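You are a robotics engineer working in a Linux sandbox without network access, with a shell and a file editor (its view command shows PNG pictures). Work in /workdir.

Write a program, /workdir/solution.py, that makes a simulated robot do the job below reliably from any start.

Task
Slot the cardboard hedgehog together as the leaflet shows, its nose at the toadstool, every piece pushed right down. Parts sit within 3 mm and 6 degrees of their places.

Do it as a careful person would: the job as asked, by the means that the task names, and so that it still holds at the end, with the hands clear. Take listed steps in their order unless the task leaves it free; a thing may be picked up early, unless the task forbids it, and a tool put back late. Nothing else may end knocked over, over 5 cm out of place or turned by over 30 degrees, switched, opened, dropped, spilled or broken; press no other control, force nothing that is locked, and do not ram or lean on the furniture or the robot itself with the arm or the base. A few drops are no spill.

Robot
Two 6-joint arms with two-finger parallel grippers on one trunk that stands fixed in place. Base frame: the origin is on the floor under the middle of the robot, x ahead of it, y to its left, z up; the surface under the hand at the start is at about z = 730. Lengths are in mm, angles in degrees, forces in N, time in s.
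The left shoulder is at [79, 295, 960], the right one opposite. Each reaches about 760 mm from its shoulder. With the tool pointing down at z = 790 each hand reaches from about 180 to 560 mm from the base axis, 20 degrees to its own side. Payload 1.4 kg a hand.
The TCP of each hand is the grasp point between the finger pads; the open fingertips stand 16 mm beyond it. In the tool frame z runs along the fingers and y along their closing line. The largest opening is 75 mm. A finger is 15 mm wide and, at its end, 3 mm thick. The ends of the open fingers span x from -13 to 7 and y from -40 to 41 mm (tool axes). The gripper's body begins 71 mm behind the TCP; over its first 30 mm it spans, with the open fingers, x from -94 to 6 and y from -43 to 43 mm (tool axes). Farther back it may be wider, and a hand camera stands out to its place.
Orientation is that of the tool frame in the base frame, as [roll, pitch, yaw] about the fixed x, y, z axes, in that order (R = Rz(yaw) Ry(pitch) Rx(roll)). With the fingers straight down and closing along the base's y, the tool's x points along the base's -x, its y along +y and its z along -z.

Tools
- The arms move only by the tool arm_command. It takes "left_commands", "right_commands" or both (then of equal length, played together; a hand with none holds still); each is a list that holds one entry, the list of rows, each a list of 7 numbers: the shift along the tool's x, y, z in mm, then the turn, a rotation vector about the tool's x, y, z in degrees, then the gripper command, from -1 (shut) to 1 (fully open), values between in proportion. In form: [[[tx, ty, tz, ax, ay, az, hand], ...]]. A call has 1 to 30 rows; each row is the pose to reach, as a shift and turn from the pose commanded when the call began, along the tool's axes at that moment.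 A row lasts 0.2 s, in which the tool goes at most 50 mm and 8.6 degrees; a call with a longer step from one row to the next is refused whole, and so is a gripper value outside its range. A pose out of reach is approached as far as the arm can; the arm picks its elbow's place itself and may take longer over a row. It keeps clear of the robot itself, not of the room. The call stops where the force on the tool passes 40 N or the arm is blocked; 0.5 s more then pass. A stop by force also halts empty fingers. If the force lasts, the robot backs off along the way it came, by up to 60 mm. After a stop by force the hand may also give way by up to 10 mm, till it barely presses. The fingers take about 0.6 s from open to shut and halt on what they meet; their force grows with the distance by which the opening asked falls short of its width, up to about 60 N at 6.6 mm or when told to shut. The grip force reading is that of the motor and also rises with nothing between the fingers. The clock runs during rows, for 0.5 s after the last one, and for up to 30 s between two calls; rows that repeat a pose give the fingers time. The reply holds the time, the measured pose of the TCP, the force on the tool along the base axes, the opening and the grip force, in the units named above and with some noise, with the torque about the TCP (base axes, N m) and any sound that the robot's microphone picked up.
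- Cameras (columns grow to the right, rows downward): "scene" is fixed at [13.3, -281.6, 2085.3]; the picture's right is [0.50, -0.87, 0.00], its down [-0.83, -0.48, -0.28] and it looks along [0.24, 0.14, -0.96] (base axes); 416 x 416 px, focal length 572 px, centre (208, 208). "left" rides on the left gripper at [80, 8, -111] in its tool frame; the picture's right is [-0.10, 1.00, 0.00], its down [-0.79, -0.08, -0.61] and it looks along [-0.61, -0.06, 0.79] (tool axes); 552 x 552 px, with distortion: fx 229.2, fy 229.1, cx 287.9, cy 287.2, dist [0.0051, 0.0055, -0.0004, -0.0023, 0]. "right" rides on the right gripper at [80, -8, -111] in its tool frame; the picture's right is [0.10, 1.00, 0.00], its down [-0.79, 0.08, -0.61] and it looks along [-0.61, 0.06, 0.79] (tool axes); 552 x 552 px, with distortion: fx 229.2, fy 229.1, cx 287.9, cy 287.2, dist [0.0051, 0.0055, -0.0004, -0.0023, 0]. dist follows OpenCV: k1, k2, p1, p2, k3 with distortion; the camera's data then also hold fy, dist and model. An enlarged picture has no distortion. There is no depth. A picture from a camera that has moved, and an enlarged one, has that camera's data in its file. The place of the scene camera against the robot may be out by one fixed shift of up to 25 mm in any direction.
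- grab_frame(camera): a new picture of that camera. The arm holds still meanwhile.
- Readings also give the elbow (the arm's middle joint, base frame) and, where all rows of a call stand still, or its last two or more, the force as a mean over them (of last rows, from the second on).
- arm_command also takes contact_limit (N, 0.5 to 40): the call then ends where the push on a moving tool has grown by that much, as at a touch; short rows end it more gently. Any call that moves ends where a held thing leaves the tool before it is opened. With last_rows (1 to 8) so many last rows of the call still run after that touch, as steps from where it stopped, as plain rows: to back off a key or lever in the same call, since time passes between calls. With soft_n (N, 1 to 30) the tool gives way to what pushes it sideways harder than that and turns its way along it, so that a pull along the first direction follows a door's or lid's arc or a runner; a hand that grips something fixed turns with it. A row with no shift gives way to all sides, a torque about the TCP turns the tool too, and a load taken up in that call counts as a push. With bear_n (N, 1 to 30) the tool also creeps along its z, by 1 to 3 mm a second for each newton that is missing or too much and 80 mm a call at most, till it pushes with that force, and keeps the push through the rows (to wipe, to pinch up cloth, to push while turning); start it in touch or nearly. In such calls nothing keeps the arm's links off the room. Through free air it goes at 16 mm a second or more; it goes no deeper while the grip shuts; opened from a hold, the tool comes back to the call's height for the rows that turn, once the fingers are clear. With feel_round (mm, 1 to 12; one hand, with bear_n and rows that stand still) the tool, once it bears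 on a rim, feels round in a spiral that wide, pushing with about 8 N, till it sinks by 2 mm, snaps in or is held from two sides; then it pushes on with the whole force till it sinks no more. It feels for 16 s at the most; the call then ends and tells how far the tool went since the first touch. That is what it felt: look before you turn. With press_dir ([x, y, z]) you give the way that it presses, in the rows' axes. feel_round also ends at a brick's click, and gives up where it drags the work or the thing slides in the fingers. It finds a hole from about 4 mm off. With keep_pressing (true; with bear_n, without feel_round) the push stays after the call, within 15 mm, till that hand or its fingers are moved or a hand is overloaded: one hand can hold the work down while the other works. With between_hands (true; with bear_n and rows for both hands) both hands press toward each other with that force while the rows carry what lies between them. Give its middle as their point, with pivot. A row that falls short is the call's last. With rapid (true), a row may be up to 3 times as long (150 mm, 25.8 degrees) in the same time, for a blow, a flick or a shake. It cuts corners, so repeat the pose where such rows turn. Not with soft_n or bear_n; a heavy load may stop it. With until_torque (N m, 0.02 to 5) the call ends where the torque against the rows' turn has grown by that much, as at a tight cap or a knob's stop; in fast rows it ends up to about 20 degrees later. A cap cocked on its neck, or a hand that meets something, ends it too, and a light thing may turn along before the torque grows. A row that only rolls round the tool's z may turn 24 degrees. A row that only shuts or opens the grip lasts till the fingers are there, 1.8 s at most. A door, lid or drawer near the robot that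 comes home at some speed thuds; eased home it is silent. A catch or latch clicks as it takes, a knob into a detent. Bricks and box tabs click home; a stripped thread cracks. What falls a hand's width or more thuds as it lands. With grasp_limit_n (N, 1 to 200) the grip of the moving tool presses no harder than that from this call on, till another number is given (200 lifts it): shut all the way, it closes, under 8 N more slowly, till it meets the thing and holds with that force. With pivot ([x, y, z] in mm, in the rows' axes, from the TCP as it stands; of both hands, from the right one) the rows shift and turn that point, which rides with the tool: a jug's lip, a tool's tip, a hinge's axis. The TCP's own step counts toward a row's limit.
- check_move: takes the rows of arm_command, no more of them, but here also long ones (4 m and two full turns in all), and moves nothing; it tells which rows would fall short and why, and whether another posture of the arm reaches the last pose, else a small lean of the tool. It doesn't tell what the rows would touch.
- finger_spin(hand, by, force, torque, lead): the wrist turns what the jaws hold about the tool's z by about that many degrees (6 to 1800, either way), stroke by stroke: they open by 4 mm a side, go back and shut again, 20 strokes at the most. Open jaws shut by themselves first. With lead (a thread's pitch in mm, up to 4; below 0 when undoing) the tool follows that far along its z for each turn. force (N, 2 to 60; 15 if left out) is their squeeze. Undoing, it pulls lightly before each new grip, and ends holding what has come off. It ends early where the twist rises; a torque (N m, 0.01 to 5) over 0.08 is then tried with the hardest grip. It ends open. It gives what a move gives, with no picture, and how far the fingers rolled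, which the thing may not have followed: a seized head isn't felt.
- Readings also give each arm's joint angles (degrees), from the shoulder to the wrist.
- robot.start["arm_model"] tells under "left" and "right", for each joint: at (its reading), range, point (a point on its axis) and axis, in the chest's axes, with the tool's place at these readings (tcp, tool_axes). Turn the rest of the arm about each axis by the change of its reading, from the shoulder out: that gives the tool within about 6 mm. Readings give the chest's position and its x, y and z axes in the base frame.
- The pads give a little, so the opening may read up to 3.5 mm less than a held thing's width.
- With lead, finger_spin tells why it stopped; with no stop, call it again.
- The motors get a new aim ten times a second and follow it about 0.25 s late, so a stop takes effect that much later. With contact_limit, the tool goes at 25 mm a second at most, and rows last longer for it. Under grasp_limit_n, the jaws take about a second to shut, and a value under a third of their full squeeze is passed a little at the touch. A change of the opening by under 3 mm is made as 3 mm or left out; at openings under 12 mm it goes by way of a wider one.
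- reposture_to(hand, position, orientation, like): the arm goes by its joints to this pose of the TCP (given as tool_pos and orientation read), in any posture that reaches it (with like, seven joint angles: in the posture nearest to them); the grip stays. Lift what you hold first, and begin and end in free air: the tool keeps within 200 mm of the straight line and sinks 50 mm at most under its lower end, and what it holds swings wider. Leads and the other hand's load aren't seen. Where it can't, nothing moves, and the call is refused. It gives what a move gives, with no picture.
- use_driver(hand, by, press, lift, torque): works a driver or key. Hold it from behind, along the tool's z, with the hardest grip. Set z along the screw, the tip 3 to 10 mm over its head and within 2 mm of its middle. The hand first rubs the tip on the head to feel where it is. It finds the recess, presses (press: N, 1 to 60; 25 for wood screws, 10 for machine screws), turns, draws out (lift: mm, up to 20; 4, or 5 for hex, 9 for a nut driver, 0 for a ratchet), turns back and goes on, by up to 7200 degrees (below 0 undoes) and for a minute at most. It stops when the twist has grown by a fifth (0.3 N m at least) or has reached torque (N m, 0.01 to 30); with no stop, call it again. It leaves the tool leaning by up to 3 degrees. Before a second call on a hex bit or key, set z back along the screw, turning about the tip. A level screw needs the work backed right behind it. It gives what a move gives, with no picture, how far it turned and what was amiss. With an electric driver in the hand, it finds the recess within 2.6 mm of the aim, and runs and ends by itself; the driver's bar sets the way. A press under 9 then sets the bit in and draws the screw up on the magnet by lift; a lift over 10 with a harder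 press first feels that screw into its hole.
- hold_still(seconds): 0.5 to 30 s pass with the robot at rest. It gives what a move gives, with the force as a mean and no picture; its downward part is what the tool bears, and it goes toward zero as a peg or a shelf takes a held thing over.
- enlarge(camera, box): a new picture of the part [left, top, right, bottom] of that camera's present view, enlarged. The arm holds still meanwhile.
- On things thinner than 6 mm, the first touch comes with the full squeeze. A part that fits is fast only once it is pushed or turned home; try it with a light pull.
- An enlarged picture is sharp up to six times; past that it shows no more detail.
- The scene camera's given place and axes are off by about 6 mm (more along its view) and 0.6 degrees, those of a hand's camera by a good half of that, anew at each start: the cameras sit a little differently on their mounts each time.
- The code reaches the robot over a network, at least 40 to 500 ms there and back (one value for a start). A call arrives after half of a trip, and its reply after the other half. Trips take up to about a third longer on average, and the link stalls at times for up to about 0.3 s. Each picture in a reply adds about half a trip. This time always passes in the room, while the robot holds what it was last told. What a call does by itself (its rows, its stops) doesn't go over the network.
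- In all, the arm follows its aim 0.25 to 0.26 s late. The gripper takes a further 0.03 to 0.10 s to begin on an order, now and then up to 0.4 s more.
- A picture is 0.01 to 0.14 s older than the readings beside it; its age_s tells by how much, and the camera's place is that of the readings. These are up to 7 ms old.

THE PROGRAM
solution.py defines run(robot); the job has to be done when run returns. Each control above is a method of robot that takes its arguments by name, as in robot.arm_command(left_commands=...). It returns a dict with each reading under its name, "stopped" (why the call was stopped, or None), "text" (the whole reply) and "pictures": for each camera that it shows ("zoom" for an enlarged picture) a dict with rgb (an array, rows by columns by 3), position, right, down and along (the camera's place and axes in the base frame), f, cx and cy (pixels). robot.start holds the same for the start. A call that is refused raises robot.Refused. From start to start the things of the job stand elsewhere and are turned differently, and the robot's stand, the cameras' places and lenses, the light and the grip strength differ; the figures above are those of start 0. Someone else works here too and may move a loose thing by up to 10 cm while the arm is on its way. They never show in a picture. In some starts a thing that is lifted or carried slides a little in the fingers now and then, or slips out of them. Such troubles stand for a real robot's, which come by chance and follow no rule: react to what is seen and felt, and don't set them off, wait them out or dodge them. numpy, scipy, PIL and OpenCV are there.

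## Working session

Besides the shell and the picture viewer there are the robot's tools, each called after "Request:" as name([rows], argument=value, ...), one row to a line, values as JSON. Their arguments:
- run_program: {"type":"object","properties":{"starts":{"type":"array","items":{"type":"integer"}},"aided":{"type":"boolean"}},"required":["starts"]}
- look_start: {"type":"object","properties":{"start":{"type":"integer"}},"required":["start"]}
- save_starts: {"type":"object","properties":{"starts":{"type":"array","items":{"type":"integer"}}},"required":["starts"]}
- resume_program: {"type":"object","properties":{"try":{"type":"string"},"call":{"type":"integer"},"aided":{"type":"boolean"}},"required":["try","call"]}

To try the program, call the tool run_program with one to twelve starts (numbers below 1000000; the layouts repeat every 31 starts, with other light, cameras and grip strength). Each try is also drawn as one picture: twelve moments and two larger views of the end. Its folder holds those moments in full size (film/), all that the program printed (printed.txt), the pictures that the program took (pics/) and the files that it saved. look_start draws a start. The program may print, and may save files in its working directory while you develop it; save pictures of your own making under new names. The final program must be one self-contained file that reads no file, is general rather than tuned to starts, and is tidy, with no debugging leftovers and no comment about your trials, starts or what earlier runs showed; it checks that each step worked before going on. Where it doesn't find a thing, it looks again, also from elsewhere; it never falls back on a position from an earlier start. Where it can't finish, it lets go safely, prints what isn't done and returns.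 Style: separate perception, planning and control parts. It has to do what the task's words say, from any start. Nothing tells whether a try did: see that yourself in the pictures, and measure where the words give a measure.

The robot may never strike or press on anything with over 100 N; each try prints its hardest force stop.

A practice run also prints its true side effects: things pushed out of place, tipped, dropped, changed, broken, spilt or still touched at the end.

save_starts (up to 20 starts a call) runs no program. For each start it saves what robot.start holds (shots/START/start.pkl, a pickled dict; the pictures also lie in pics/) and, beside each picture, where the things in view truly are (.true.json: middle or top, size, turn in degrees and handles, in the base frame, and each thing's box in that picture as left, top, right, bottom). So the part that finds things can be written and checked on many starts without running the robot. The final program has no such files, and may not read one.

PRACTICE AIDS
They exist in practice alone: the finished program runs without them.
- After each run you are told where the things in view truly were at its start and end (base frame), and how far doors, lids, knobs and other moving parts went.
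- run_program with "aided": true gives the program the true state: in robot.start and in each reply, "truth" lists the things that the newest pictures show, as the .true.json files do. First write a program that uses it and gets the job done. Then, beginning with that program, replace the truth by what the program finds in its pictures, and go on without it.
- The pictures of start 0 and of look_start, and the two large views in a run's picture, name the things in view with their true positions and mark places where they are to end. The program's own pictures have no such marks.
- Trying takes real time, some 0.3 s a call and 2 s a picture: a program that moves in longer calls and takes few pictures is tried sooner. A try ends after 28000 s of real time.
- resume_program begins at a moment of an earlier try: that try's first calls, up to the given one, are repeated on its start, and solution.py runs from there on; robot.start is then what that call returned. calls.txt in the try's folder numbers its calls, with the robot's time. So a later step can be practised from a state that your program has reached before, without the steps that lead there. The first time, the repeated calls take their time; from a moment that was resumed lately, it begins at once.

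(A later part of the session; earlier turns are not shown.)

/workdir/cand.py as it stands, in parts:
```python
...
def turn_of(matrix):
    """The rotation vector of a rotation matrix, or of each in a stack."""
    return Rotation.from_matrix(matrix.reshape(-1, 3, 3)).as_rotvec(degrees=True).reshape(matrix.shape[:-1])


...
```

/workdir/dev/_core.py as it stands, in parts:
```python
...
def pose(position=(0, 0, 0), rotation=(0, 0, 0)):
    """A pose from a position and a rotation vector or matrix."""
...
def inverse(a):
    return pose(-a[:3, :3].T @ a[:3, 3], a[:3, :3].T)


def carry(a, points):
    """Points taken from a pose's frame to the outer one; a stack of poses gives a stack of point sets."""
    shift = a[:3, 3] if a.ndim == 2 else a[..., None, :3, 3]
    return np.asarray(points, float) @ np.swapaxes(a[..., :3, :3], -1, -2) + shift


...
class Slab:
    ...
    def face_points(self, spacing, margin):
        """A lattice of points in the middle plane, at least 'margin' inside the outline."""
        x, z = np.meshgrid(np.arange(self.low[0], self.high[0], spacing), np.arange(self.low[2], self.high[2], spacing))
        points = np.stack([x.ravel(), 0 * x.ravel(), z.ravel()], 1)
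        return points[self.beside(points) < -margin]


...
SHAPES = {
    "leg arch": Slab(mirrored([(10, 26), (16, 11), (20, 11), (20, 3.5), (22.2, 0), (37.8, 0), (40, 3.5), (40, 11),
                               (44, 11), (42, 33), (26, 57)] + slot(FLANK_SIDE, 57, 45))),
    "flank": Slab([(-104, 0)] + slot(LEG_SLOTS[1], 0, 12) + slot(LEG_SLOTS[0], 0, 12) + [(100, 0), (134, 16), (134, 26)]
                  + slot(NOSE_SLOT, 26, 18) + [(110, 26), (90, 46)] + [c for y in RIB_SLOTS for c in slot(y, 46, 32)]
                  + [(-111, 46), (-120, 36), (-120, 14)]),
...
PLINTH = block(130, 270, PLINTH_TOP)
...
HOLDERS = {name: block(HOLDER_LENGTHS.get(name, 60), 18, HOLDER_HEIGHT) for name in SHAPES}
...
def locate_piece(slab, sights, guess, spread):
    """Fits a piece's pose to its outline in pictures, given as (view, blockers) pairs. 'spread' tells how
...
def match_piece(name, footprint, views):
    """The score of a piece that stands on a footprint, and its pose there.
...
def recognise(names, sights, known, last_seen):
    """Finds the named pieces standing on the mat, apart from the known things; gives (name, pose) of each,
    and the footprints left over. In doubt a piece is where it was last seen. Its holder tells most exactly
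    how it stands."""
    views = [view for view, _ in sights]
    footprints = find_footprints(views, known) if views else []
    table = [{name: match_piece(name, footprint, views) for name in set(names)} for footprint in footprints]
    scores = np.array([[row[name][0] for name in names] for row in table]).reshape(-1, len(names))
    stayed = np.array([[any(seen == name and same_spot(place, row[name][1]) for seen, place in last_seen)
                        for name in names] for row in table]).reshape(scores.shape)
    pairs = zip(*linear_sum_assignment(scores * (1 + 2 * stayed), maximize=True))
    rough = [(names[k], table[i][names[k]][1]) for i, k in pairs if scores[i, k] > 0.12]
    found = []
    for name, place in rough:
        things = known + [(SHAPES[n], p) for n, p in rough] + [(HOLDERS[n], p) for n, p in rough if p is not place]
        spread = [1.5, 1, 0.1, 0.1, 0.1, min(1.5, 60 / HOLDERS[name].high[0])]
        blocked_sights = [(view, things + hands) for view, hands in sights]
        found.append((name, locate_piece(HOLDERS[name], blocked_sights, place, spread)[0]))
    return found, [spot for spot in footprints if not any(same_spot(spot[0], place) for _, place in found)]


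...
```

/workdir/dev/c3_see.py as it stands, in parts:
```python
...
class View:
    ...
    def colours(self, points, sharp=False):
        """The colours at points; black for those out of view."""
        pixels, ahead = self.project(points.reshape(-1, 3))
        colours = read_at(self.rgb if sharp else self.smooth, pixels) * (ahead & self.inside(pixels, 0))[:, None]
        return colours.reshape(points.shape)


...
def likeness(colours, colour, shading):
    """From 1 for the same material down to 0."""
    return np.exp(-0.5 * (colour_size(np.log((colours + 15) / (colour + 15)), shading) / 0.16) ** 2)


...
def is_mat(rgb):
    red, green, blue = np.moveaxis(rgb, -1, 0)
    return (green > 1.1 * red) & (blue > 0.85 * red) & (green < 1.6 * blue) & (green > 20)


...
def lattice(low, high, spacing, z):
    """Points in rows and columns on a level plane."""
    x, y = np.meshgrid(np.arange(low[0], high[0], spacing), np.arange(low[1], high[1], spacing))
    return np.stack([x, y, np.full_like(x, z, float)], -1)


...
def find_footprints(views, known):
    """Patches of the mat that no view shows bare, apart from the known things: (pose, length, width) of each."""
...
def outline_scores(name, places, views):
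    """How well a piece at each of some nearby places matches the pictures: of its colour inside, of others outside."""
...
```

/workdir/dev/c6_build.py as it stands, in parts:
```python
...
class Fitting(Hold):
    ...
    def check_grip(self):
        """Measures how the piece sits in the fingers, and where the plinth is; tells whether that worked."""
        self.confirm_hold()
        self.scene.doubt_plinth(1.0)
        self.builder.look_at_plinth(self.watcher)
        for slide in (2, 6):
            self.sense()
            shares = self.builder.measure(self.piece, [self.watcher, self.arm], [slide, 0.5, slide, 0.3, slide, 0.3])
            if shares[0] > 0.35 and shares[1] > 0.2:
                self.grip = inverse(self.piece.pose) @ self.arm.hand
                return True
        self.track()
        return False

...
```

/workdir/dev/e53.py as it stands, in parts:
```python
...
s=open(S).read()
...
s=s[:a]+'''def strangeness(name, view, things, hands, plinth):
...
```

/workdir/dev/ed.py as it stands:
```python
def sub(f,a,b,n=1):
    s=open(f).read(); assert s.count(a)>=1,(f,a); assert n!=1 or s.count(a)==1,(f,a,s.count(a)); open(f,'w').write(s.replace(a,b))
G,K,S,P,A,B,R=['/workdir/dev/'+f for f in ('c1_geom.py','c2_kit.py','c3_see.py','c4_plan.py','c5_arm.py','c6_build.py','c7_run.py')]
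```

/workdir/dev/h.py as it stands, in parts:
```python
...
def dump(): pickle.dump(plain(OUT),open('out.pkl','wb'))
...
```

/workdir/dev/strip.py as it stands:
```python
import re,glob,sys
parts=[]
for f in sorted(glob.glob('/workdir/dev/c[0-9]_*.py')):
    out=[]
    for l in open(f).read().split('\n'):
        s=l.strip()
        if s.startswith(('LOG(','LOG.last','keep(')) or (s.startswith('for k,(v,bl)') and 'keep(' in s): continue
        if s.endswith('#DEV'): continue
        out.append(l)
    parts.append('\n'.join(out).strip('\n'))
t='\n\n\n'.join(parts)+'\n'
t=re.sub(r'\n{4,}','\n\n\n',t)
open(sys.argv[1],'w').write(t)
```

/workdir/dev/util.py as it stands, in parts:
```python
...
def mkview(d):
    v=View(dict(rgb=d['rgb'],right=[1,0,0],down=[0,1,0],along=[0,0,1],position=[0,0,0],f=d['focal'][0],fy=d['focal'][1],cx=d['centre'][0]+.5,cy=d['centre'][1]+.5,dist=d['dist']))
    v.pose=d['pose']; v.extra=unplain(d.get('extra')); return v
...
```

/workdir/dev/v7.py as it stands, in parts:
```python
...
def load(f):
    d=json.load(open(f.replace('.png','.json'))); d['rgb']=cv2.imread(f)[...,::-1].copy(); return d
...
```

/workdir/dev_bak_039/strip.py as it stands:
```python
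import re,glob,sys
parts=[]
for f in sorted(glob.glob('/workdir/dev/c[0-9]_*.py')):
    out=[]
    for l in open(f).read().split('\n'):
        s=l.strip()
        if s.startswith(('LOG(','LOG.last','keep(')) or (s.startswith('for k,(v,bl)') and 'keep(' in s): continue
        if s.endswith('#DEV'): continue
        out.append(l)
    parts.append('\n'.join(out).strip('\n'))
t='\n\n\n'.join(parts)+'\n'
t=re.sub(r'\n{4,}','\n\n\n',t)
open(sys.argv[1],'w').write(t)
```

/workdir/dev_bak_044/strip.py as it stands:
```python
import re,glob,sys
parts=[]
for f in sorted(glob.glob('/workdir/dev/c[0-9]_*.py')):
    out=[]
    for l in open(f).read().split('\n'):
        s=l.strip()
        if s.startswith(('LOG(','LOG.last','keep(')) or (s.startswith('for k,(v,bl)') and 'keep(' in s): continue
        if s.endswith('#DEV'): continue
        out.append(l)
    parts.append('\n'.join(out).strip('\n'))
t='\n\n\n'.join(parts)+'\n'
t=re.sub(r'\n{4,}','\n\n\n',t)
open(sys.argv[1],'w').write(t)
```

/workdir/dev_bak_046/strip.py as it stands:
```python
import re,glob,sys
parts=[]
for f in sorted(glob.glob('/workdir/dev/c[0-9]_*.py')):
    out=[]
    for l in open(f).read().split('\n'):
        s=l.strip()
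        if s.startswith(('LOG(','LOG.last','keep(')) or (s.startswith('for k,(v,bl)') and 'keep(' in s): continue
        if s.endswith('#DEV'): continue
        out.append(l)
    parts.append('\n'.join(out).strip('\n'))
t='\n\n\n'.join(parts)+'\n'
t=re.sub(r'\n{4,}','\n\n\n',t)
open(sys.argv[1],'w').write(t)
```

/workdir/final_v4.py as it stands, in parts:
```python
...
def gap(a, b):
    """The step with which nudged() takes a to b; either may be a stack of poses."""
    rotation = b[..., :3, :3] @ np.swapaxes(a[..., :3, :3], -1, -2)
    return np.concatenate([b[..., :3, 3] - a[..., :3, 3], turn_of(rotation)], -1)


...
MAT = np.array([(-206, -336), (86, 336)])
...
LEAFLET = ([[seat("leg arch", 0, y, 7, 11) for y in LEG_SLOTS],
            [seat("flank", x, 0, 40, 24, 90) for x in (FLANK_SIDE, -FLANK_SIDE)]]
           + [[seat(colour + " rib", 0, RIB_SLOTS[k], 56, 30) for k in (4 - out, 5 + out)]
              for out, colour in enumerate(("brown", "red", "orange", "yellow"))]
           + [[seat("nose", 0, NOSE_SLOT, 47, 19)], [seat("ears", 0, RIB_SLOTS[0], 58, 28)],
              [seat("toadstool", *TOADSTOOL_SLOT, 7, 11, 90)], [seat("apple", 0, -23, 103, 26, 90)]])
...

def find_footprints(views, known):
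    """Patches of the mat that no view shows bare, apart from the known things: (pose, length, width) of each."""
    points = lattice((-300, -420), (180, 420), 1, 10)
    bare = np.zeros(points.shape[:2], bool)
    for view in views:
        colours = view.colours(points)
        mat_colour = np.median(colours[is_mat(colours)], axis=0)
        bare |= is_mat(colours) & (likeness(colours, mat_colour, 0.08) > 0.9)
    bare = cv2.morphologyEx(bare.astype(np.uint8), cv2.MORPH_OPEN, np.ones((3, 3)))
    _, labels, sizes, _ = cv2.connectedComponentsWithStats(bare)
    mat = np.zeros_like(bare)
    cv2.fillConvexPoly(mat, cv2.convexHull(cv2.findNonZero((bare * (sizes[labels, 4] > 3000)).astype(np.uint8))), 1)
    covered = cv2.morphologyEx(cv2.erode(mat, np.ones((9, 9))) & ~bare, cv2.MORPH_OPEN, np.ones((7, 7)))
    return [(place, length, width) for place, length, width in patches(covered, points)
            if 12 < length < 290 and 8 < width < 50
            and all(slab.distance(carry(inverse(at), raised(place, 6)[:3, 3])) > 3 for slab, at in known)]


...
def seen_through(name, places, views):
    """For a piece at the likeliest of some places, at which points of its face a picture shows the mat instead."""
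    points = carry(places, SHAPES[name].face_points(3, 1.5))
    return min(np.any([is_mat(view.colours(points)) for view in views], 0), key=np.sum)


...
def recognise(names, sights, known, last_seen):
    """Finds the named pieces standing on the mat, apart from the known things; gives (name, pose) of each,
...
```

```bash
cd /workdir/dev; grep -n "^def colour_size" -A8 c3_see.py; cat > nose2.py <<'E'
from util import *
import multiprocessing as mp; cv2.setNumThreads(0)
def matcol(v):
    c=v.colours(lattice((-300,-420),(180,420),8,0)); return np.median(c[is_mat(c)],axis=0)
def one(a):
    run,which=a
    try: O=pickle.load(open(run+'/out.pkl','rb'))
    except Exception: return []
    ks=[k for k in O if k.startswith('ov_')]
    if len(ks)<10 or (which and len(ks)<20): return []
    ks=ks[:10] if which==0 else ks[-10:]
    views=[mkview(O[k]) for k in ks]; plinth=O[ks[0]]['extra'][0]; mc=[matcol(v) for v in views]
    known=[(PLINTH,plinth)]
    out=[]
    for f in find_footprints(views,known):
        place,length,width=f; rows=[]
        for name in SHAPES:
            left,right=SHAPES[name].low[0],SHAPES[name].high[0]
            if abs(length-(right-left))>35: continue
            ways=[]
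            for yaw in range(0,180 if left==-right else 360,180 if length>1.5*width else 90):
                st=place@pose(rotation=(0,0,yaw))@pose((-(left+right)/2,0,0))
                nearby=np.array([st@pose((x,y,0)) for x in range(-8,9,2) for y in (-2,0,2)])
                sc=outline_scores(name,nearby,views).max()
                pts=carry(nearby,SHAPES[name].face_points(3,1.5)); cols=[v.colours(pts) for v in views]
                m=[is_mat(c) for c in cols]
                res=[np.any(m,0).mean(1).min()]
                for sh,th in ((0.3,0.5),(0.15,0.5),(0.08,0.9)):
                    res.append(np.any([k&(likeness(c,q,sh)>th) for k,c,q in zip(m,cols,mc)],0).mean(1).min())
                ways.append((sc*np.exp(-res[0]*pts.shape[1]/20),sc,res,yaw))
            w=max(ways); rows.append((w[1],name,np.round(w[2],2).tolist(),[[x[3]]+np.round(x[2],2).tolist() for x in ways]))
        rows=[r for r in rows if r[0]>0.12]
        if rows: out.append((run.split('/')[-1],which,(inverse(plinth)@place)[:2,3].round().tolist(),sorted(rows)[::-1]))
    return out
if __name__=='__main__':
    runs=sorted(glob.glob('/workdir/runs/04[049]_*')+glob.glob('/workdir/runs/05[128]_*'))
    jobs=[(r,w) for r in runs for w in (0,1)]
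    with mp.Pool(2) as P: R=sum(P.map(one,jobs,1),[])
    pickle.dump(R,open('nose2.pkl','wb')); print(len(runs),len(R))
E
time python3 nose2.py; python3 - <<'E'
import pickle,numpy as np
from collections import defaultdict
np.set_printoptions(suppress=True,linewidth=170)
R=pickle.load(open('/workdir/dev/nose2.pkl','rb'))
first={}; D=defaultdict(list)
for run,w,p,rows in R:
    if w==0: D[rows[0][1]].append(rows[0][2]+[rows[0][0]]); first[run,round(p[0]/20),round(p[1]/20)]=rows[0][1]
for n,v in D.items(): print(n,len(v),np.max(v,0)[:4],np.min(v,0)[4].round(2))
print('flank ways',[r[3][0][3] for r in R if r[3][0][1]=='flank'][:6])
for run,w,p,rows in R:
    if w==1:
        for r in rows[:1]:
            if r[2][0]>0.12 or r[0]<0.3: print(run,p,round(r[0],2),r[1],r[2])
E
```

```text
106:def colour_size(change, shading):
107-    """The size of a relative change of colour, with the change of brightness weighted apart."""
108-    level = change.mean(-1)
109-    return np.sqrt(((change - level[..., None]) ** 2).sum(-1) + (shading * level) ** 2)
110-
111-
112-def likeness(colours, colour, shading):
113-    """From 1 for the same material down to 0."""
114-    return np.exp(-0.5 * (colour_size(np.log((colours + 15) / (colour + 15)), shading) / 0.16) ** 2)
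46 822
apple 44 [0.09 0.06 0.08 0.  ] 0.36
leg arch 88 [0.01 0.   0.01 0.  ] 0.54
brown rib 88 [0. 0. 0. 0.] 0.6
yellow rib 88 [0. 0. 0. 0.] 0.58
orange rib 88 [0. 0. 0. 0.] 0.49
red rib 88 [0. 0. 0. 0.] 0.47
nose 64 [0.39 0.39 0.39 0.35] 0.27
flank 88 [0.03 0.03 0.03 0.  ] 0.38
ears 44 [0. 0. 0. 0.] 0.63
toadstool 24 [0. 0. 0. 0.] 0.29
flank ways [[[0, 0.0, 0.0, 0.0, 0.0], [180, 0.04, 0.04, 0.04, 0.02]], [[0, 0.01, 0.0, 0.01, 0.0], [180, 0.04, 0.03, 0.04, 0.02]], [[0, 0.0, 0.0, 0.0, 0.0], [180, 0.05, 0.05, 0.05, 0.02]], [[0, 0.01, 0.01, 0.01, 0.0], [180, 0.04, 0.03, 0.04, 0.02]], [[0, 0.0, 0.0, 0.0, 0.0], [180, 0.03, 0.03, 0.03, 0.02]], [[0, 0.0, 0.0, 0.0, 0.0], [180, 0.05, 0.05, 0.05, 0.03]]]
049_start340209 [-140.0, -266.0] 0.36 nose [0.35, 0.35, 0.35, 0.24]
049_start340209 [-141.0, -221.0] 0.43 nose [0.35, 0.35, 0.35, 0.24]
049_start340209 [24.0, -220.0] 0.29 nose [0.46, 0.46, 0.46, 0.35]
049_start340209 [-140.0, -176.0] 0.39 nose [0.35, 0.31, 0.35, 0.24]
049_start340209 [24.0, 174.0] 0.38 nose [0.31, 0.31, 0.31, 0.12]
049_start340209 [-140.0, 174.0] 0.54 nose [0.38, 0.29, 0.38, 0.14]
049_start340209 [24.0, 219.0] 0.38 nose [0.45, 0.45, 0.45, 0.19]
049_start340209 [-140.0, 265.0] 0.37 nose [0.45, 0.35, 0.45, 0.26]
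049_start582283 [-140.0, -273.0] 0.33 nose [0.71, 0.44, 0.71, 0.22]
049_start582283 [-140.0, -228.0] 0.44 nose [0.61, 0.35, 0.61, 0.21]
049_start582283 [25.0, -227.0] 0.31 nose [0.43, 0.43, 0.43, 0.14]
049_start582283 [-140.0, -183.0] 0.49 nose [0.68, 0.41, 0.68, 0.15]
049_start582283 [25.0, 167.0] 0.26 nose [0.43, 0.38, 0.43, 0.25]
049_start582283 [-140.0, 167.0] 0.41 nose [0.39, 0.25, 0.39, 0.21]
049_start582283 [25.0, 212.0] 0.36 nose [0.4, 0.4, 0.4, 0.22]
049_start582283 [-140.0, 258.0] 0.31 nose [0.44, 0.35, 0.44, 0.28]
049_start71132 [-138.0, -311.0] 0.54 apple [0.16, 0.15, 0.15, 0.0]
049_start71132 [-140.0, -265.0] 0.38 nose [0.53, 0.36, 0.53, 0.24]
049_start71132 [-139.0, -176.0] 0.38 nose [0.5, 0.42, 0.5, 0.22]
049_start71132 [-139.0, 174.0] 0.43 nose [0.24, 0.24, 0.24, 0.16]
049_start71132 [-139.0, 264.0] 0.37 nose [0.37, 0.35, 0.37, 0.24]
049_start789646 [-140.0, -313.0] 0.4 apple [0.15, 0.13, 0.14, 0.0]
049_start789646 [-140.0, -266.0] 0.42 nose [0.35, 0.35, 0.35, 0.23]
049_start789646 [-140.0, -221.0] 0.4 nose [0.35, 0.35, 0.35, 0.17]
049_start789646 [25.0, -220.0] 0.3 nose [0.4, 0.4, 0.4, 0.35]
049_start789646 [-140.0, -176.0] 0.43 nose [0.36, 0.35, 0.35, 0.24]
049_start789646 [25.0, -176.0] 0.22 nose [0.5, 0.5, 0.5, 0.2]
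049_start789646 [-139.0, 174.0] 0.45 nose [0.6, 0.47, 0.6, 0.17]
049_start789646 [25.0, 174.0] 0.24 nose [0.35, 0.35, 0.35, 0.12]
049_start789646 [26.0, 220.0] 0.37 nose [0.39, 0.39, 0.39, 0.2]
049_start789646 [-139.0, 264.0] 0.54 nose [0.4, 0.28, 0.4, 0.18]
049_start979659 [-140.0, -265.0] 0.29 nose [0.5, 0.35, 0.5, 0.23]
049_start979659 [-140.0, -220.0] 0.41 nose [0.46, 0.35, 0.46, 0.18]
049_start979659 [25.0, -220.0] 0.28 nose [0.49, 0.49, 0.49, 0.35]
049_start979659 [-140.0, -175.0] 0.37 nose [0.4, 0.24, 0.4, 0.14]
049_start979659 [-139.0, 175.0] 0.34 nose [0.24, 0.24, 0.24, 0.14]
049_start979659 [25.0, 175.0] 0.23 nose [0.31, 0.31, 0.31, 0.11]
049_start979659 [25.0, 220.0] 0.22 nose [0.39, 0.39, 0.39, 0.22]
049_start979659 [-140.0, 265.0] 0.28 nose [0.35, 0.35, 0.35, 0.24]
049_start979659 [-140.0, 310.0] 0.3 toadstool [0.0, 0.0, 0.0, 0.0]
051_start170803 [-138.0, -310.0] 0.47 apple [0.14, 0.09, 0.12, 0.0]
051_start170803 [-140.0, -265.0] 0.32 nose [0.35, 0.35, 0.35, 0.24]
051_start170803 [26.0, -220.0] 0.2 nose [0.46, 0.46, 0.46, 0.35]
051_start170803 [-140.0, -175.0] 0.39 nose [0.29, 0.25, 0.29, 0.15]
051_start170803 [-140.0, 175.0] 0.42 nose [0.47, 0.28, 0.47, 0.14]
051_start170803 [25.0, 176.0] 0.32 nose [0.36, 0.36, 0.36, 0.14]
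051_start170803 [-140.0, 265.0] 0.34 nose [0.47, 0.35, 0.47, 0.24]
051_start259033 [-138.0, -311.0] 0.43 apple [0.13, 0.09, 0.1, 0.0]
051_start259033 [-139.0, -265.0] 0.31 nose [0.33, 0.33, 0.33, 0.24]
051_start259033 [-139.0, 174.0] 0.38 nose [0.24, 0.24, 0.24, 0.14]
051_start259033 [-139.0, 308.0] 0.29 toadstool [0.0, 0.0, 0.0, 0.0]
051_start880220 [-139.0, -310.0] 0.45 apple [0.15, 0.1, 0.14, 0.0]
051_start880220 [-140.0, -264.0] 0.16 nose [0.35, 0.35, 0.35, 0.24]
051_start880220 [-140.0, -219.0] 0.36 nose [0.35, 0.35, 0.35, 0.2]
051_start880220 [25.0, -219.0] 0.22 nose [0.46, 0.46, 0.46, 0.35]
051_start880220 [-140.0, -174.0] 0.24 nose [0.26, 0.24, 0.26, 0.22]
051_start880220 [26.0, -174.0] 0.19 nose [0.56, 0.56, 0.56, 0.24]
051_start880220 [-140.0, 176.0] 0.42 nose [0.83, 0.45, 0.77, 0.19]
051_start880220 [25.0, 176.0] 0.39 nose [0.5, 0.5, 0.5, 0.11]
051_start880220 [25.0, 221.0] 0.41 nose [0.57, 0.57, 0.57, 0.23]
051_start880220 [-139.0, 266.0] 0.21 nose [0.53, 0.3, 0.51, 0.2]
052_start58171 [-138.0, -310.0] 0.54 apple [0.14, 0.13, 0.14, 0.0]
052_start58171 [-140.0, -265.0] 0.32 nose [0.35, 0.35, 0.35, 0.21]
052_start58171 [-139.0, -220.0] 0.39 nose [0.28, 0.28, 0.28, 0.23]
052_start58171 [25.0, -220.0] 0.21 nose [0.47, 0.47, 0.47, 0.35]
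052_start58171 [-140.0, -176.0] 0.39 nose [0.37, 0.27, 0.37, 0.18]
052_start58171 [25.0, -175.0] 0.22 nose [0.47, 0.46, 0.47, 0.25]
052_start58171 [-140.0, 175.0] 0.45 nose [0.67, 0.46, 0.67, 0.14]
052_start58171 [26.0, 175.0] 0.29 nose [0.32, 0.32, 0.32, 0.12]
052_start58171 [25.0, 220.0] 0.33 nose [0.4, 0.4, 0.4, 0.21]
052_start58171 [-140.0, 265.0] 0.33 nose [0.65, 0.39, 0.65, 0.24]
058_start835751 [-140.0, -312.0] 0.5 apple [0.14, 0.13, 0.14, 0.0]
058_start835751 [-140.0, -265.0] 0.4 nose [0.47, 0.35, 0.47, 0.24]
058_start835751 [-140.0, -221.0] 0.42 nose [0.46, 0.35, 0.46, 0.24]
058_start835751 [24.0, -220.0] 0.33 nose [0.57, 0.51, 0.57, 0.35]
058_start835751 [-140.0, -176.0] 0.41 nose [0.46, 0.35, 0.46, 0.23]
058_start835751 [26.0, -175.0] 0.58 nose [0.17, 0.0, 0.06, 0.0]
058_start835751 [-140.0, 175.0] 0.4 nose [0.97, 0.66, 0.97, 0.21]
058_start835751 [25.0, 175.0] 0.36 nose [0.72, 0.72, 0.72, 0.14]
058_start835751 [24.0, 220.0] 0.37 nose [0.89, 0.88, 0.89, 0.22]
058_start835751 [-140.0, 265.0] 0.2 nose [0.75, 0.45, 0.66, 0.2]
real	1m48.764s
user	3m22.502s
sys	0m4.604s
```

```bash
cd /workdir/dev; python3 - <<'E'
import pickle,numpy as np
from collections import defaultdict
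np.set_printoptions(suppress=True,linewidth=170)
R=pickle.load(open('/workdir/dev/nose2.pkl','rb'))
home={'nose':(26,-175),'apple':(-140,-310),'toadstool':(-140,310)}
for n,h in home.items():
    v=[(r[2],run,w) for run,w,p,rows in R for r in rows if r[1]==n and np.abs(np.subtract(p,h)).max()<12 and (w==0 or n!='nose' or r[0]>0.5)]
    A=np.array([x[0] for x in v]); print(n,len(v)); print(np.sort(A,0)[-7:].T)
E
```

```text
nose 48
[[0.06 0.06 0.06 0.06 0.09 0.17 0.28]
 [0.03 0.03 0.03 0.04 0.04 0.04 0.06]
 [0.06 0.06 0.06 0.06 0.06 0.09 0.28]
 [0.   0.   0.   0.   0.   0.   0.01]]
apple 54
[[0.13 0.14 0.14 0.14 0.15 0.15 0.16]
 [0.1  0.1  0.11 0.13 0.13 0.13 0.15]
 [0.12 0.12 0.14 0.14 0.14 0.14 0.15]
 [0.   0.   0.   0.   0.   0.   0.  ]]
toadstool 54
[[0.   0.   0.   0.   0.   0.   0.01]
 [0.   0.   0.   0.   0.   0.   0.  ]
 [0.   0.   0.   0.   0.   0.   0.  ]
 [0.   0.   0.   0.   0.   0.   0.  ]]
```

```bash
cd /workdir; cp -r dev dev_bak_057 2>/dev/null; cd dev; cat ed.py; grep -n "^SEARCHED\|^MAT " c*.py; cat > e60.py <<'E'
from ed import *
sub(S,'''def find_footprints(views, known):
    """Patches of the mat that no view shows bare, apart from the known things: (pose, length, width) of each."""
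    points = lattice((-300, -420), (180, 420), 1, 10)
    bare = np.zeros(points.shape[:2], bool)
    for view in views:
        colours = view.colours(points)
        mat_colour = np.median(colours[is_mat(colours)], axis=0)
        bare |= is_mat(colours) & (likeness(colours, mat_colour, 0.08) > 0.9)
''','''def mat_likeness(view, points, shading):
    """How much a picture looks like the bare mat at some points, from 1 down to 0."""
    colours, samples = view.colours(points), view.colours(lattice(*MAT, 7, 0))
    return is_mat(colours) * likeness(colours, np.median(samples[is_mat(samples)], axis=0), shading)


def find_footprints(views, known):
    """Patches of the mat that no view shows bare, apart from the known things: (pose, length, width) of each."""
    points = lattice((-300, -420), (180, 420), 1, 10)
    bare = np.any([mat_likeness(view, points, 0.08) > 0.9 for view in views], 0)
''')
sub(S,"np.any([is_mat(view.colours(points)) for view in views], 0), key=np.sum)","np.any([mat_likeness(view, points, 0.3) > 0.5 for view in views], 0), key=np.sum)")
sub(B,"if shares[0] > 0.35 and shares[1] > 0.2:","if shares[0] > 0.35 and shares[1] > (0.1 if shares[0] > 0.55 else 0.2):")
E
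python3 e60.py; grep -n "def check_grip" -A16 c6_build.py
cat > rec1.py <<'E'
from util import *
import multiprocessing as mp,time; cv2.setNumThreads(0)
import importlib.util
sp=importlib.util.spec_from_file_location('v4','/workdir/final_v4.py'); v4=importlib.util.module_from_spec(sp); sp.loader.exec_module(v4)
def one(run):
    try: O=pickle.load(open(run+'/out.pkl','rb'))
    except Exception: return None
    ks=[k for k in O if k.startswith('ov_')][:10]
    if len(ks)<10: return None
    views=[mkview(O[k]) for k in ks]; plinth=O[ks[0]]['extra'][0]
    names=[s.name for st in LEAFLET for s in st]; sights=[(v,v.extra[1]) for v in views]
    t=time.time(); a=recognise(names,sights,[(PLINTH,plinth)],[])[0]; t=time.time()-t
    b=v4.recognise(names,sights,[(PLINTH,plinth)],[])[0]
    worst=0; 
    for n,p in b:
        m=min((q for k,q in a if k==n),key=lambda q:np.linalg.norm(q[:3,3]-p[:3,3]),default=None)
        if m is None: worst=99; continue
        g=gap(p,m); sym=SHAPES[n].low[0]==-SHAPES[n].high[0]
        yaw=np.linalg.norm(g[3:]); yaw=min(yaw,180-yaw) if sym else yaw
        worst=max(worst,np.abs(g[:3]).max(),yaw)
    return run.split('/')[-1],len(a),len(b),round(float(worst),1),round(t,1)
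if __name__=='__main__':
    runs=sorted(glob.glob('/workdir/runs/04[049]_*')+glob.glob('/workdir/runs/05[128]_*'))
    with mp.Pool(2) as P: R=[r for r in P.map(one,runs,1) if r]
    print(len(R),[r for r in R if r[1]!=16 or r[2]!=16 or r[3]>0.5],max(r[3] for r in R),np.mean([r[4] for r in R]))
E
time python3 rec1.py
```

```text
def sub(f,a,b,n=1):
    s=open(f).read(); assert s.count(a)>=1,(f,a); assert n!=1 or s.count(a)==1,(f,a,s.count(a)); open(f,'w').write(s.replace(a,b))
G,K,S,P,A,B,R=['/workdir/dev/'+f for f in ('c1_geom.py','c2_kit.py','c3_see.py','c4_plan.py','c5_arm.py','c6_build.py','c7_run.py')]
c2_kit.py:103:MAT = np.array([(-206, -336), (86, 336)])
c2_kit.py:104:SEARCHED = np.array([(-240, -400), (300, 400)])
398:    def check_grip(self):
399-        """Measures how the piece sits in the fingers, and where the plinth is; tells whether that worked."""
400-        self.confirm_hold()
401-        self.scene.doubt_plinth(1.0)
402-        self.builder.look_at_plinth(self.watcher)
403-        for slide in (2, 6):
404-            self.sense()
405-            shares = self.builder.measure(self.piece, [self.watcher, self.arm], [slide, 0.5, slide, 0.3, slide, 0.3])
406-            if shares[0] > 0.35 and shares[1] > (0.1 if shares[0] > 0.55 else 0.2):
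407-                self.grip = inverse(self.piece.pose) @ self.arm.hand
408-                return True
409-        self.track()
410-        return False
411-
412-    def enter_tabs(self, shove):
413-        """Tabs have no lead-in across the card. So the piece leans, dips one edge into the slot, slides that
414-        edge on to the slot's wall, where it drops in, and only then stands up."""
44 [('040_start359552', 16, 16, 1.0, 8.7), ('040_start916035', 16, 16, 1.2, 8.4), ('049_start71132', 16, 16, 2.4, 8.8), ('051_start880220', 16, 16, 1.0, 8.4), ('052_start282350', 16, 16, 1.2, 8.1), ('058_start835751', 16, 15, 0.3, 8.4)] 2.4 8.352272727272727
real	5m51.729s
user	11m22.252s
sys	0m7.109s
```

```bash
cd /workdir/dev; cat > rec2.py <<'E'
from rec1 import *
def two(run):
    O=pickle.load(open('/workdir/runs/'+run+'/out.pkl','rb')); ks=[k for k in O if k.startswith('ov_')][:10]
    views=[mkview(O[k]) for k in ks]; plinth=O[ks[0]]['extra'][0]
    names=[s.name for st in LEAFLET for s in st]; sights=[(v,v.extra[1]) for v in views]
    a=recognise(names,sights,[(PLINTH,plinth)],[])[0]; b=v4.recognise(names,sights,[(PLINTH,plinth)],[])[0]
    out=[]
    for n,p in b:
        m=min((q for k,q in a if k==n),key=lambda q:np.linalg.norm(q[:3,3]-p[:3,3]))
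        f=lambda x:np.r_[(inverse(plinth)@x)[:2,3],turn_of((inverse(plinth)@x)[:3,:3])[2]].round(1).tolist()
        g=gap(p,m); yaw=np.linalg.norm(g[3:])
        if np.abs(g[:3]).max()>0.5 or min(yaw,180-yaw)>0.5: out.append((n,'old',f(p),'new',f(m)))
    return run,out
if __name__=='__main__':
    with mp.Pool(2) as P:
        for r in P.map(two,['040_start359552','040_start916035','049_start71132','051_start880220','052_start282350'],1): print(r)
E
python3 rec2.py; cd ..; python3 dev/strip.py cand.py; python3 -m py_compile cand.py; awk 'length>120' cand.py | wc -l; diff final_v4.py cand.py
```

```text
('040_start359552', [('orange rib', 'old', [26.0, -219.9, 179.8], 'new', [26.3, -220.3, 178.8])])
('040_start916035', [('ears', 'old', [23.8, 265.2, 179.8], 'new', [25.0, 265.2, 179.9]), ('toadstool', 'old', [-139.4, 310.4, 179.1], 'new', [-139.3, 310.4, 179.7])])
('049_start71132', [('flank', 'old', [-124.5, 0.2, 90.0], 'new', [-122.1, -0.3, 88.1])])
('051_start880220', [('leg arch', 'old', [25.8, -309.2, -179.6], 'new', [24.8, -309.1, -179.8])])
('052_start282350', [('orange rib', 'old', [26.0, -219.4, 179.1], 'new', [26.1, -220.3, 179.0]), ('ears', 'old', [26.6, 265.5, -179.9], 'new', [25.4, 265.5, 179.9])])
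0
737a738,743
> def mat_likeness(view, points, shading):
>     """How much a picture looks like the bare mat at some points, from 1 down to 0."""
>     colours, samples = view.colours(points), view.colours(lattice(*MAT, 7, 0))
>     return is_mat(colours) * likeness(colours, np.median(samples[is_mat(samples)], axis=0), shading)
> 
> 
741,745c747
<     bare = np.zeros(points.shape[:2], bool)
<     for view in views:
<         colours = view.colours(points)
<         mat_colour = np.median(colours[is_mat(colours)], axis=0)
<         bare |= is_mat(colours) & (likeness(colours, mat_colour, 0.08) > 0.9)
---
>     bare = np.any([mat_likeness(view, points, 0.08) > 0.9 for view in views], 0)
782c784
<     return min(np.any([is_mat(view.colours(points)) for view in views], 0), key=np.sum)
---
>     return min(np.any([mat_likeness(view, points, 0.3) > 0.5 for view in views], 0), key=np.sum)
1865c1867
<             if shares[0] > 0.35 and shares[1] > 0.2:
---
>             if shares[0] > 0.35 and shares[1] > (0.1 if shares[0] > 0.55 else 0.2):
```

```bash
cd /workdir/dev; cat > rec3.py <<'E'
from rec1 import *
def three(run):
    try: O=pickle.load(open(run+'/out.pkl','rb'))
    except Exception: return None
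    ks=[k for k in O if k.startswith('ov_')][:10]
    if len(ks)<10: return None
    views=[mkview(O[k]) for k in ks]; plinth=O[ks[0]]['extra'][0]
    names=[s.name for st in LEAFLET for s in st]; sights=[(v,v.extra[1]) for v in views]
    f=lambda x:np.r_[(inverse(plinth)@x)[:2,3],np.degrees(np.arctan2(*(inverse(plinth)@x)[1::-1,0]))]
    return [[(run.split('/')[-1],n,f(p)) for n,p in r(names,sights,[(PLINTH,plinth)],[])[0]] for r in (v4.recognise,recognise)]
if __name__=='__main__':
    runs=sorted(glob.glob('/workdir/runs/04[049]_*')+glob.glob('/workdir/runs/05[128]_*'))
    with mp.Pool(2) as P: R=[r for r in P.map(three,runs,1) if r]
    pickle.dump(R,open('rec3.pkl','wb'))
    true=np.array([(x,s*y) for x in (-140,25) for y in (175,220,265,310) for s in (1,-1)]+[(-125,0),(-180,0)],float)
    for k,tag in enumerate(('old','new')):
        E=[]
        for r in R:
            for run,n,p in r[k]:
                d=p[:2]-true[np.linalg.norm(true-p[:2],axis=1).argmin()]; yaw=(p[2]+45)%90-45
                across=d[0] if n=='flank' else d[1]
                E.append((abs(across),abs(d[1] if n=='flank' else d[0]),abs(yaw)))
                if abs(across)>1.5 or abs(yaw)>1.5: print(tag,run,n,p.round(1))
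        print(tag,np.percentile(E,[50,95,99,100],axis=0).round(1).tolist())
E
time python3 rec3.py; grep -n "^def patches" -A16 c3_see.py
```

```text
old [[0.3, 0.6, 0.1], [0.7, 1.4, 0.6], [0.8, 1.7, 0.8], [1.1, 2.1, 1.1]]
new 049_start71132 flank [-122.1   -0.3   88.1]
new [[0.3, 0.6, 0.1], [0.7, 1.4, 0.6], [0.8, 1.7, 0.8], [2.9, 2.1, 1.9]]
165:def patches(mask, points):
166-    """For each connected patch of a mask over a lattice: the pose of its long axis, its length and its width."""
167-    count, labels = cv2.connectedComponents(mask.astype(np.uint8))
168-    for label in range(1, count):
169-        middle, sides, angle = cv2.minAreaRect(points[labels == label, :2].astype(np.float32))
170-        yield pose((*middle, 0), (0, 0, angle if sides[0] > sides[1] else angle + 90)), max(sides), min(sides)
171-
172-
173-def spot_plinth(view, near):
174-    """The rough pose at which the plinth covers most green and least mat, turned as little as may be from 'near'."""
175-    points = lattice(near[:2, 3] - 400, near[:2, 3] + 400, 4, PLINTH_TOP)
176-    colours = view.colours(points)
177-    evidence = is_plinth(colours).astype(np.float32) - is_mat(colours)
178-    offsets, found = lattice((-152, -152), (153, 153), 4, 0), []
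179-    for yaw in range(-90, 90, 4):
180-        rotation = turn((0, 0, yaw)) @ near[:3, :3]
181-        footprint = (np.abs(offsets @ rotation) <= PLINTH.high).all(-1).astype(np.float32)
real	6m6.088s
user	11m38.367s
sys	0m7.013s
```

```bash
cd /workdir/dev; cat > rec4.py <<'E'
from rec1 import *
O=pickle.load(open('/workdir/runs/049_start71132/out.pkl','rb')); ks=[k for k in O if k.startswith('ov_')][:10]
views=[mkview(O[k]) for k in ks]; plinth=O[ks[0]]['extra'][0]
f=lambda x:np.r_[(inverse(plinth)@x)[:2,3],np.degrees(np.arctan2(*(inverse(plinth)@x)[1::-1,0]))].round(1)
for m in (v4,_core if 0 else sys.modules['_core']):
    for fp in m.find_footprints(views,[(PLINTH,plinth)]):
        if fp[1]>150: s,pl=m.match_piece('flank',fp,views); print(f(fp[0]),np.round(fp[1:]),round(s,2),f(pl))
pts=lattice((-220,-200),(-40,200),1,10); ims=[]
for new in (0,1):
    if new: bare=np.any([mat_likeness(v,pts,0.08)>0.9 for v in views],0)
    else:
        P=lattice((-300,-420),(180,420),1,10); bare=np.zeros(pts.shape[:2],bool)
        for v in views:
            c=v.colours(P); q=np.median(c[is_mat(c)],axis=0); c=v.colours(pts); bare|=is_mat(c)&(likeness(c,q,0.08)>0.9)
    ims.append(cv2.morphologyEx(bare.astype(np.uint8),cv2.MORPH_OPEN,np.ones((3,3)))*255)
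im=np.hstack(ims) if ims[0].shape[0]>ims[0].shape[1] else np.vstack(ims)
cv2.imwrite('/workdir/a.png',cv2.resize(im,None,fx=2,fy=2,interpolation=0))
E
python3 rec4.py
```

```text
[-179.9    6.    90. ] [242.  20.] 0.62 [-179.9   -1.    90. ]
[-122.4    6.    90. ] [244.  27.] 0.7 [-122.4    1.    90. ]
[-179.4    6.    90. ] [242.  19.] 0.62 [-179.4   -1.    90. ]
[-121.9    6.    89.6] [244.  27.] 0.71 [-122.     1.    89.6]
```

View /workdir/a.png

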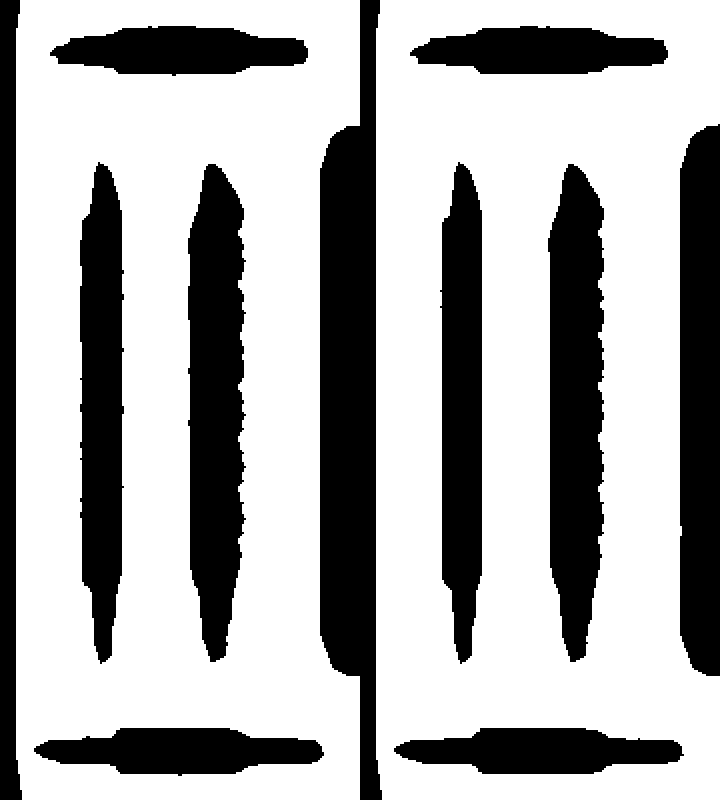

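```bash
cd /workdir/dev; cat > e61.py <<'E'
from ed import *
sub(S,"""        found.append((name, locate_piece(HOLDERS[name], blocked_sights, place, spread)[0]))
""","""        fits = [locate_piece(HOLDERS[name], blocked_sights, place @ pose((0, y, 0)), spread) for y in (0, 2.5, -2.5)]
        found.append((name, max(fits, key=lambda fit: sum(fit[1]))[0]))
""")
E
python3 e61.py; sed -i 's/for r in (v4.recognise,recognise)\]/for r in (recognise,)]/; s/enumerate((.old.,.new.))/enumerate(("new",))/' rec3.py; time python3 rec3.py; python3 -c "
import pickle; R=pickle.load(open('rec3.pkl','rb')); print(len(R),set(len(r[0]) for r in R))"
```

```text
new 040_start414965 orange rib [  27.2 -226.4 -179.6]
new 044_start458407 orange rib [  28.9 -226.7 -179.7]
new 049_start582283 toadstool [-139.9  313.2  179.4]
new 051_start170803 orange rib [ 27.8 182.  179.4]
new 052_start282350 orange rib [  26.8 -226.   179.8]
new 052_start282350 yellow rib [  26.4  221.3 -178.4]
new 052_start761911 orange rib [  26.1 -226.6  179.9]
new [[0.3, 0.6, 0.1], [0.7, 1.4, 0.6], [1.3, 1.8, 0.9], [7.0, 3.9, 1.6]]
44 {16}
real	6m17.919s
user	12m16.483s
sys	0m4.709s
```

```bash
cd /workdir/dev; cat > e62.py <<'E'
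from ed import *
sub(S,"""        fits = [locate_piece(HOLDERS[name], blocked_sights, place @ pose((0, y, 0)), spread) for y in (0, 2.5, -2.5)]
        found.append((name, max(fits, key=lambda fit: sum(fit[1]))[0]))
""","""        found.append((name, locate_piece(HOLDERS[name], blocked_sights, place, spread)[0]))
""")
E
python3 e62.py; cat > rec5.py <<'E'
from rec1 import *
def five(run):
    try: O=pickle.load(open(run+'/out.pkl','rb'))
    except Exception: return []
    ks=[k for k in O if k.startswith('ov_')][:10]
    if len(ks)<10: return []
    views=[mkview(O[k]) for k in ks]; plinth=O[ks[0]]['extra'][0]; out=[]
    for fp in find_footprints(views,[(PLINTH,plinth)]):
        if fp[1]>200:
            pl=match_piece('flank',fp,views)[1]
            near=np.array([pl@pose((x,y,0)) for x in (-2,0,2) for y in (-2,0,2)])
            best=near[outline_scores('flank',near,views).argmax()]
            x0,x1=[(inverse(plinth)@p)[0,3] for p in (pl,best)]; t=-125 if x0>-150 else -180
            out.append((x0-t,x1-t))
    return out
if __name__=='__main__':
    runs=sorted(glob.glob('/workdir/runs/04[049]_*')+glob.glob('/workdir/runs/05[128]_*'))
    with mp.Pool(2) as P: R=np.array(sum(P.map(five,runs,1),[]))
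    print(np.sort(R[:,0]).round(1)); print(np.sort(R[:,1]).round(1))
E
time python3 rec5.py
```

```text
[-0.3 -0.2 -0.2 -0.2 -0.2 -0.2 -0.1 -0.1 -0.  -0.   0.   0.   0.   0.   0.2  0.2  0.3  0.3  0.3  0.3  0.3  0.3  0.3  0.3  0.3  0.3  0.4  0.4  0.4  0.4  0.4  0.4  0.4
  0.4  0.4  0.4  0.5  0.5  0.5  0.5  0.5  0.5  0.5  0.5  0.5  0.5  0.5  0.5  0.5  0.5  0.5  0.6  0.6  0.6  0.6  0.6  0.6  0.6  0.6  0.7  0.7  0.7  0.8  0.8  0.9  0.9
  0.9  0.9  0.9  1.   1.   1.1  1.1  1.5  1.7  1.8  1.8  1.8  1.9  1.9  2.1  2.5  2.5  2.7  2.8  2.8  2.9  3. ]
[-0.1  0.3  0.3  0.3  0.3  0.3  0.3  0.3  0.4  0.4  0.4  0.4  0.4  0.4  0.4  0.4  0.4  0.5  0.5  0.5  0.5  0.5  0.5  0.5  0.5  0.5  0.5  0.5  0.6  0.6  0.7  0.9  0.9
  0.9  0.9  1.   1.   1.5  1.7  1.7  1.8  1.8  1.8  1.8  1.8  1.8  1.8  1.8  1.9  1.9  1.9  2.   2.   2.   2.   2.   2.   2.2  2.2  2.3  2.3  2.3  2.4  2.5  2.5  2.5
  2.5  2.6  2.6  2.6  2.6  2.6  2.6  2.7  2.7  2.8  2.8  2.9  3.1  3.1  4.1  4.5  4.5  4.7  4.8  4.8  4.9  5. ]
real	0m45.373s
user	1m23.280s
sys	0m4.271s
```

```bash
cd /workdir; python3 dev/strip.py cand.py; python3 -m py_compile cand.py; awk 'length>120' cand.py | wc -l; diff final_v4.py cand.py | grep -c '^[<>]'; grep -n "LOG\|keep(\|DEV\|open(" cand.py; cp cand.py final_v5.py; cp cand.py solution.py
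```

```text
0
16
```

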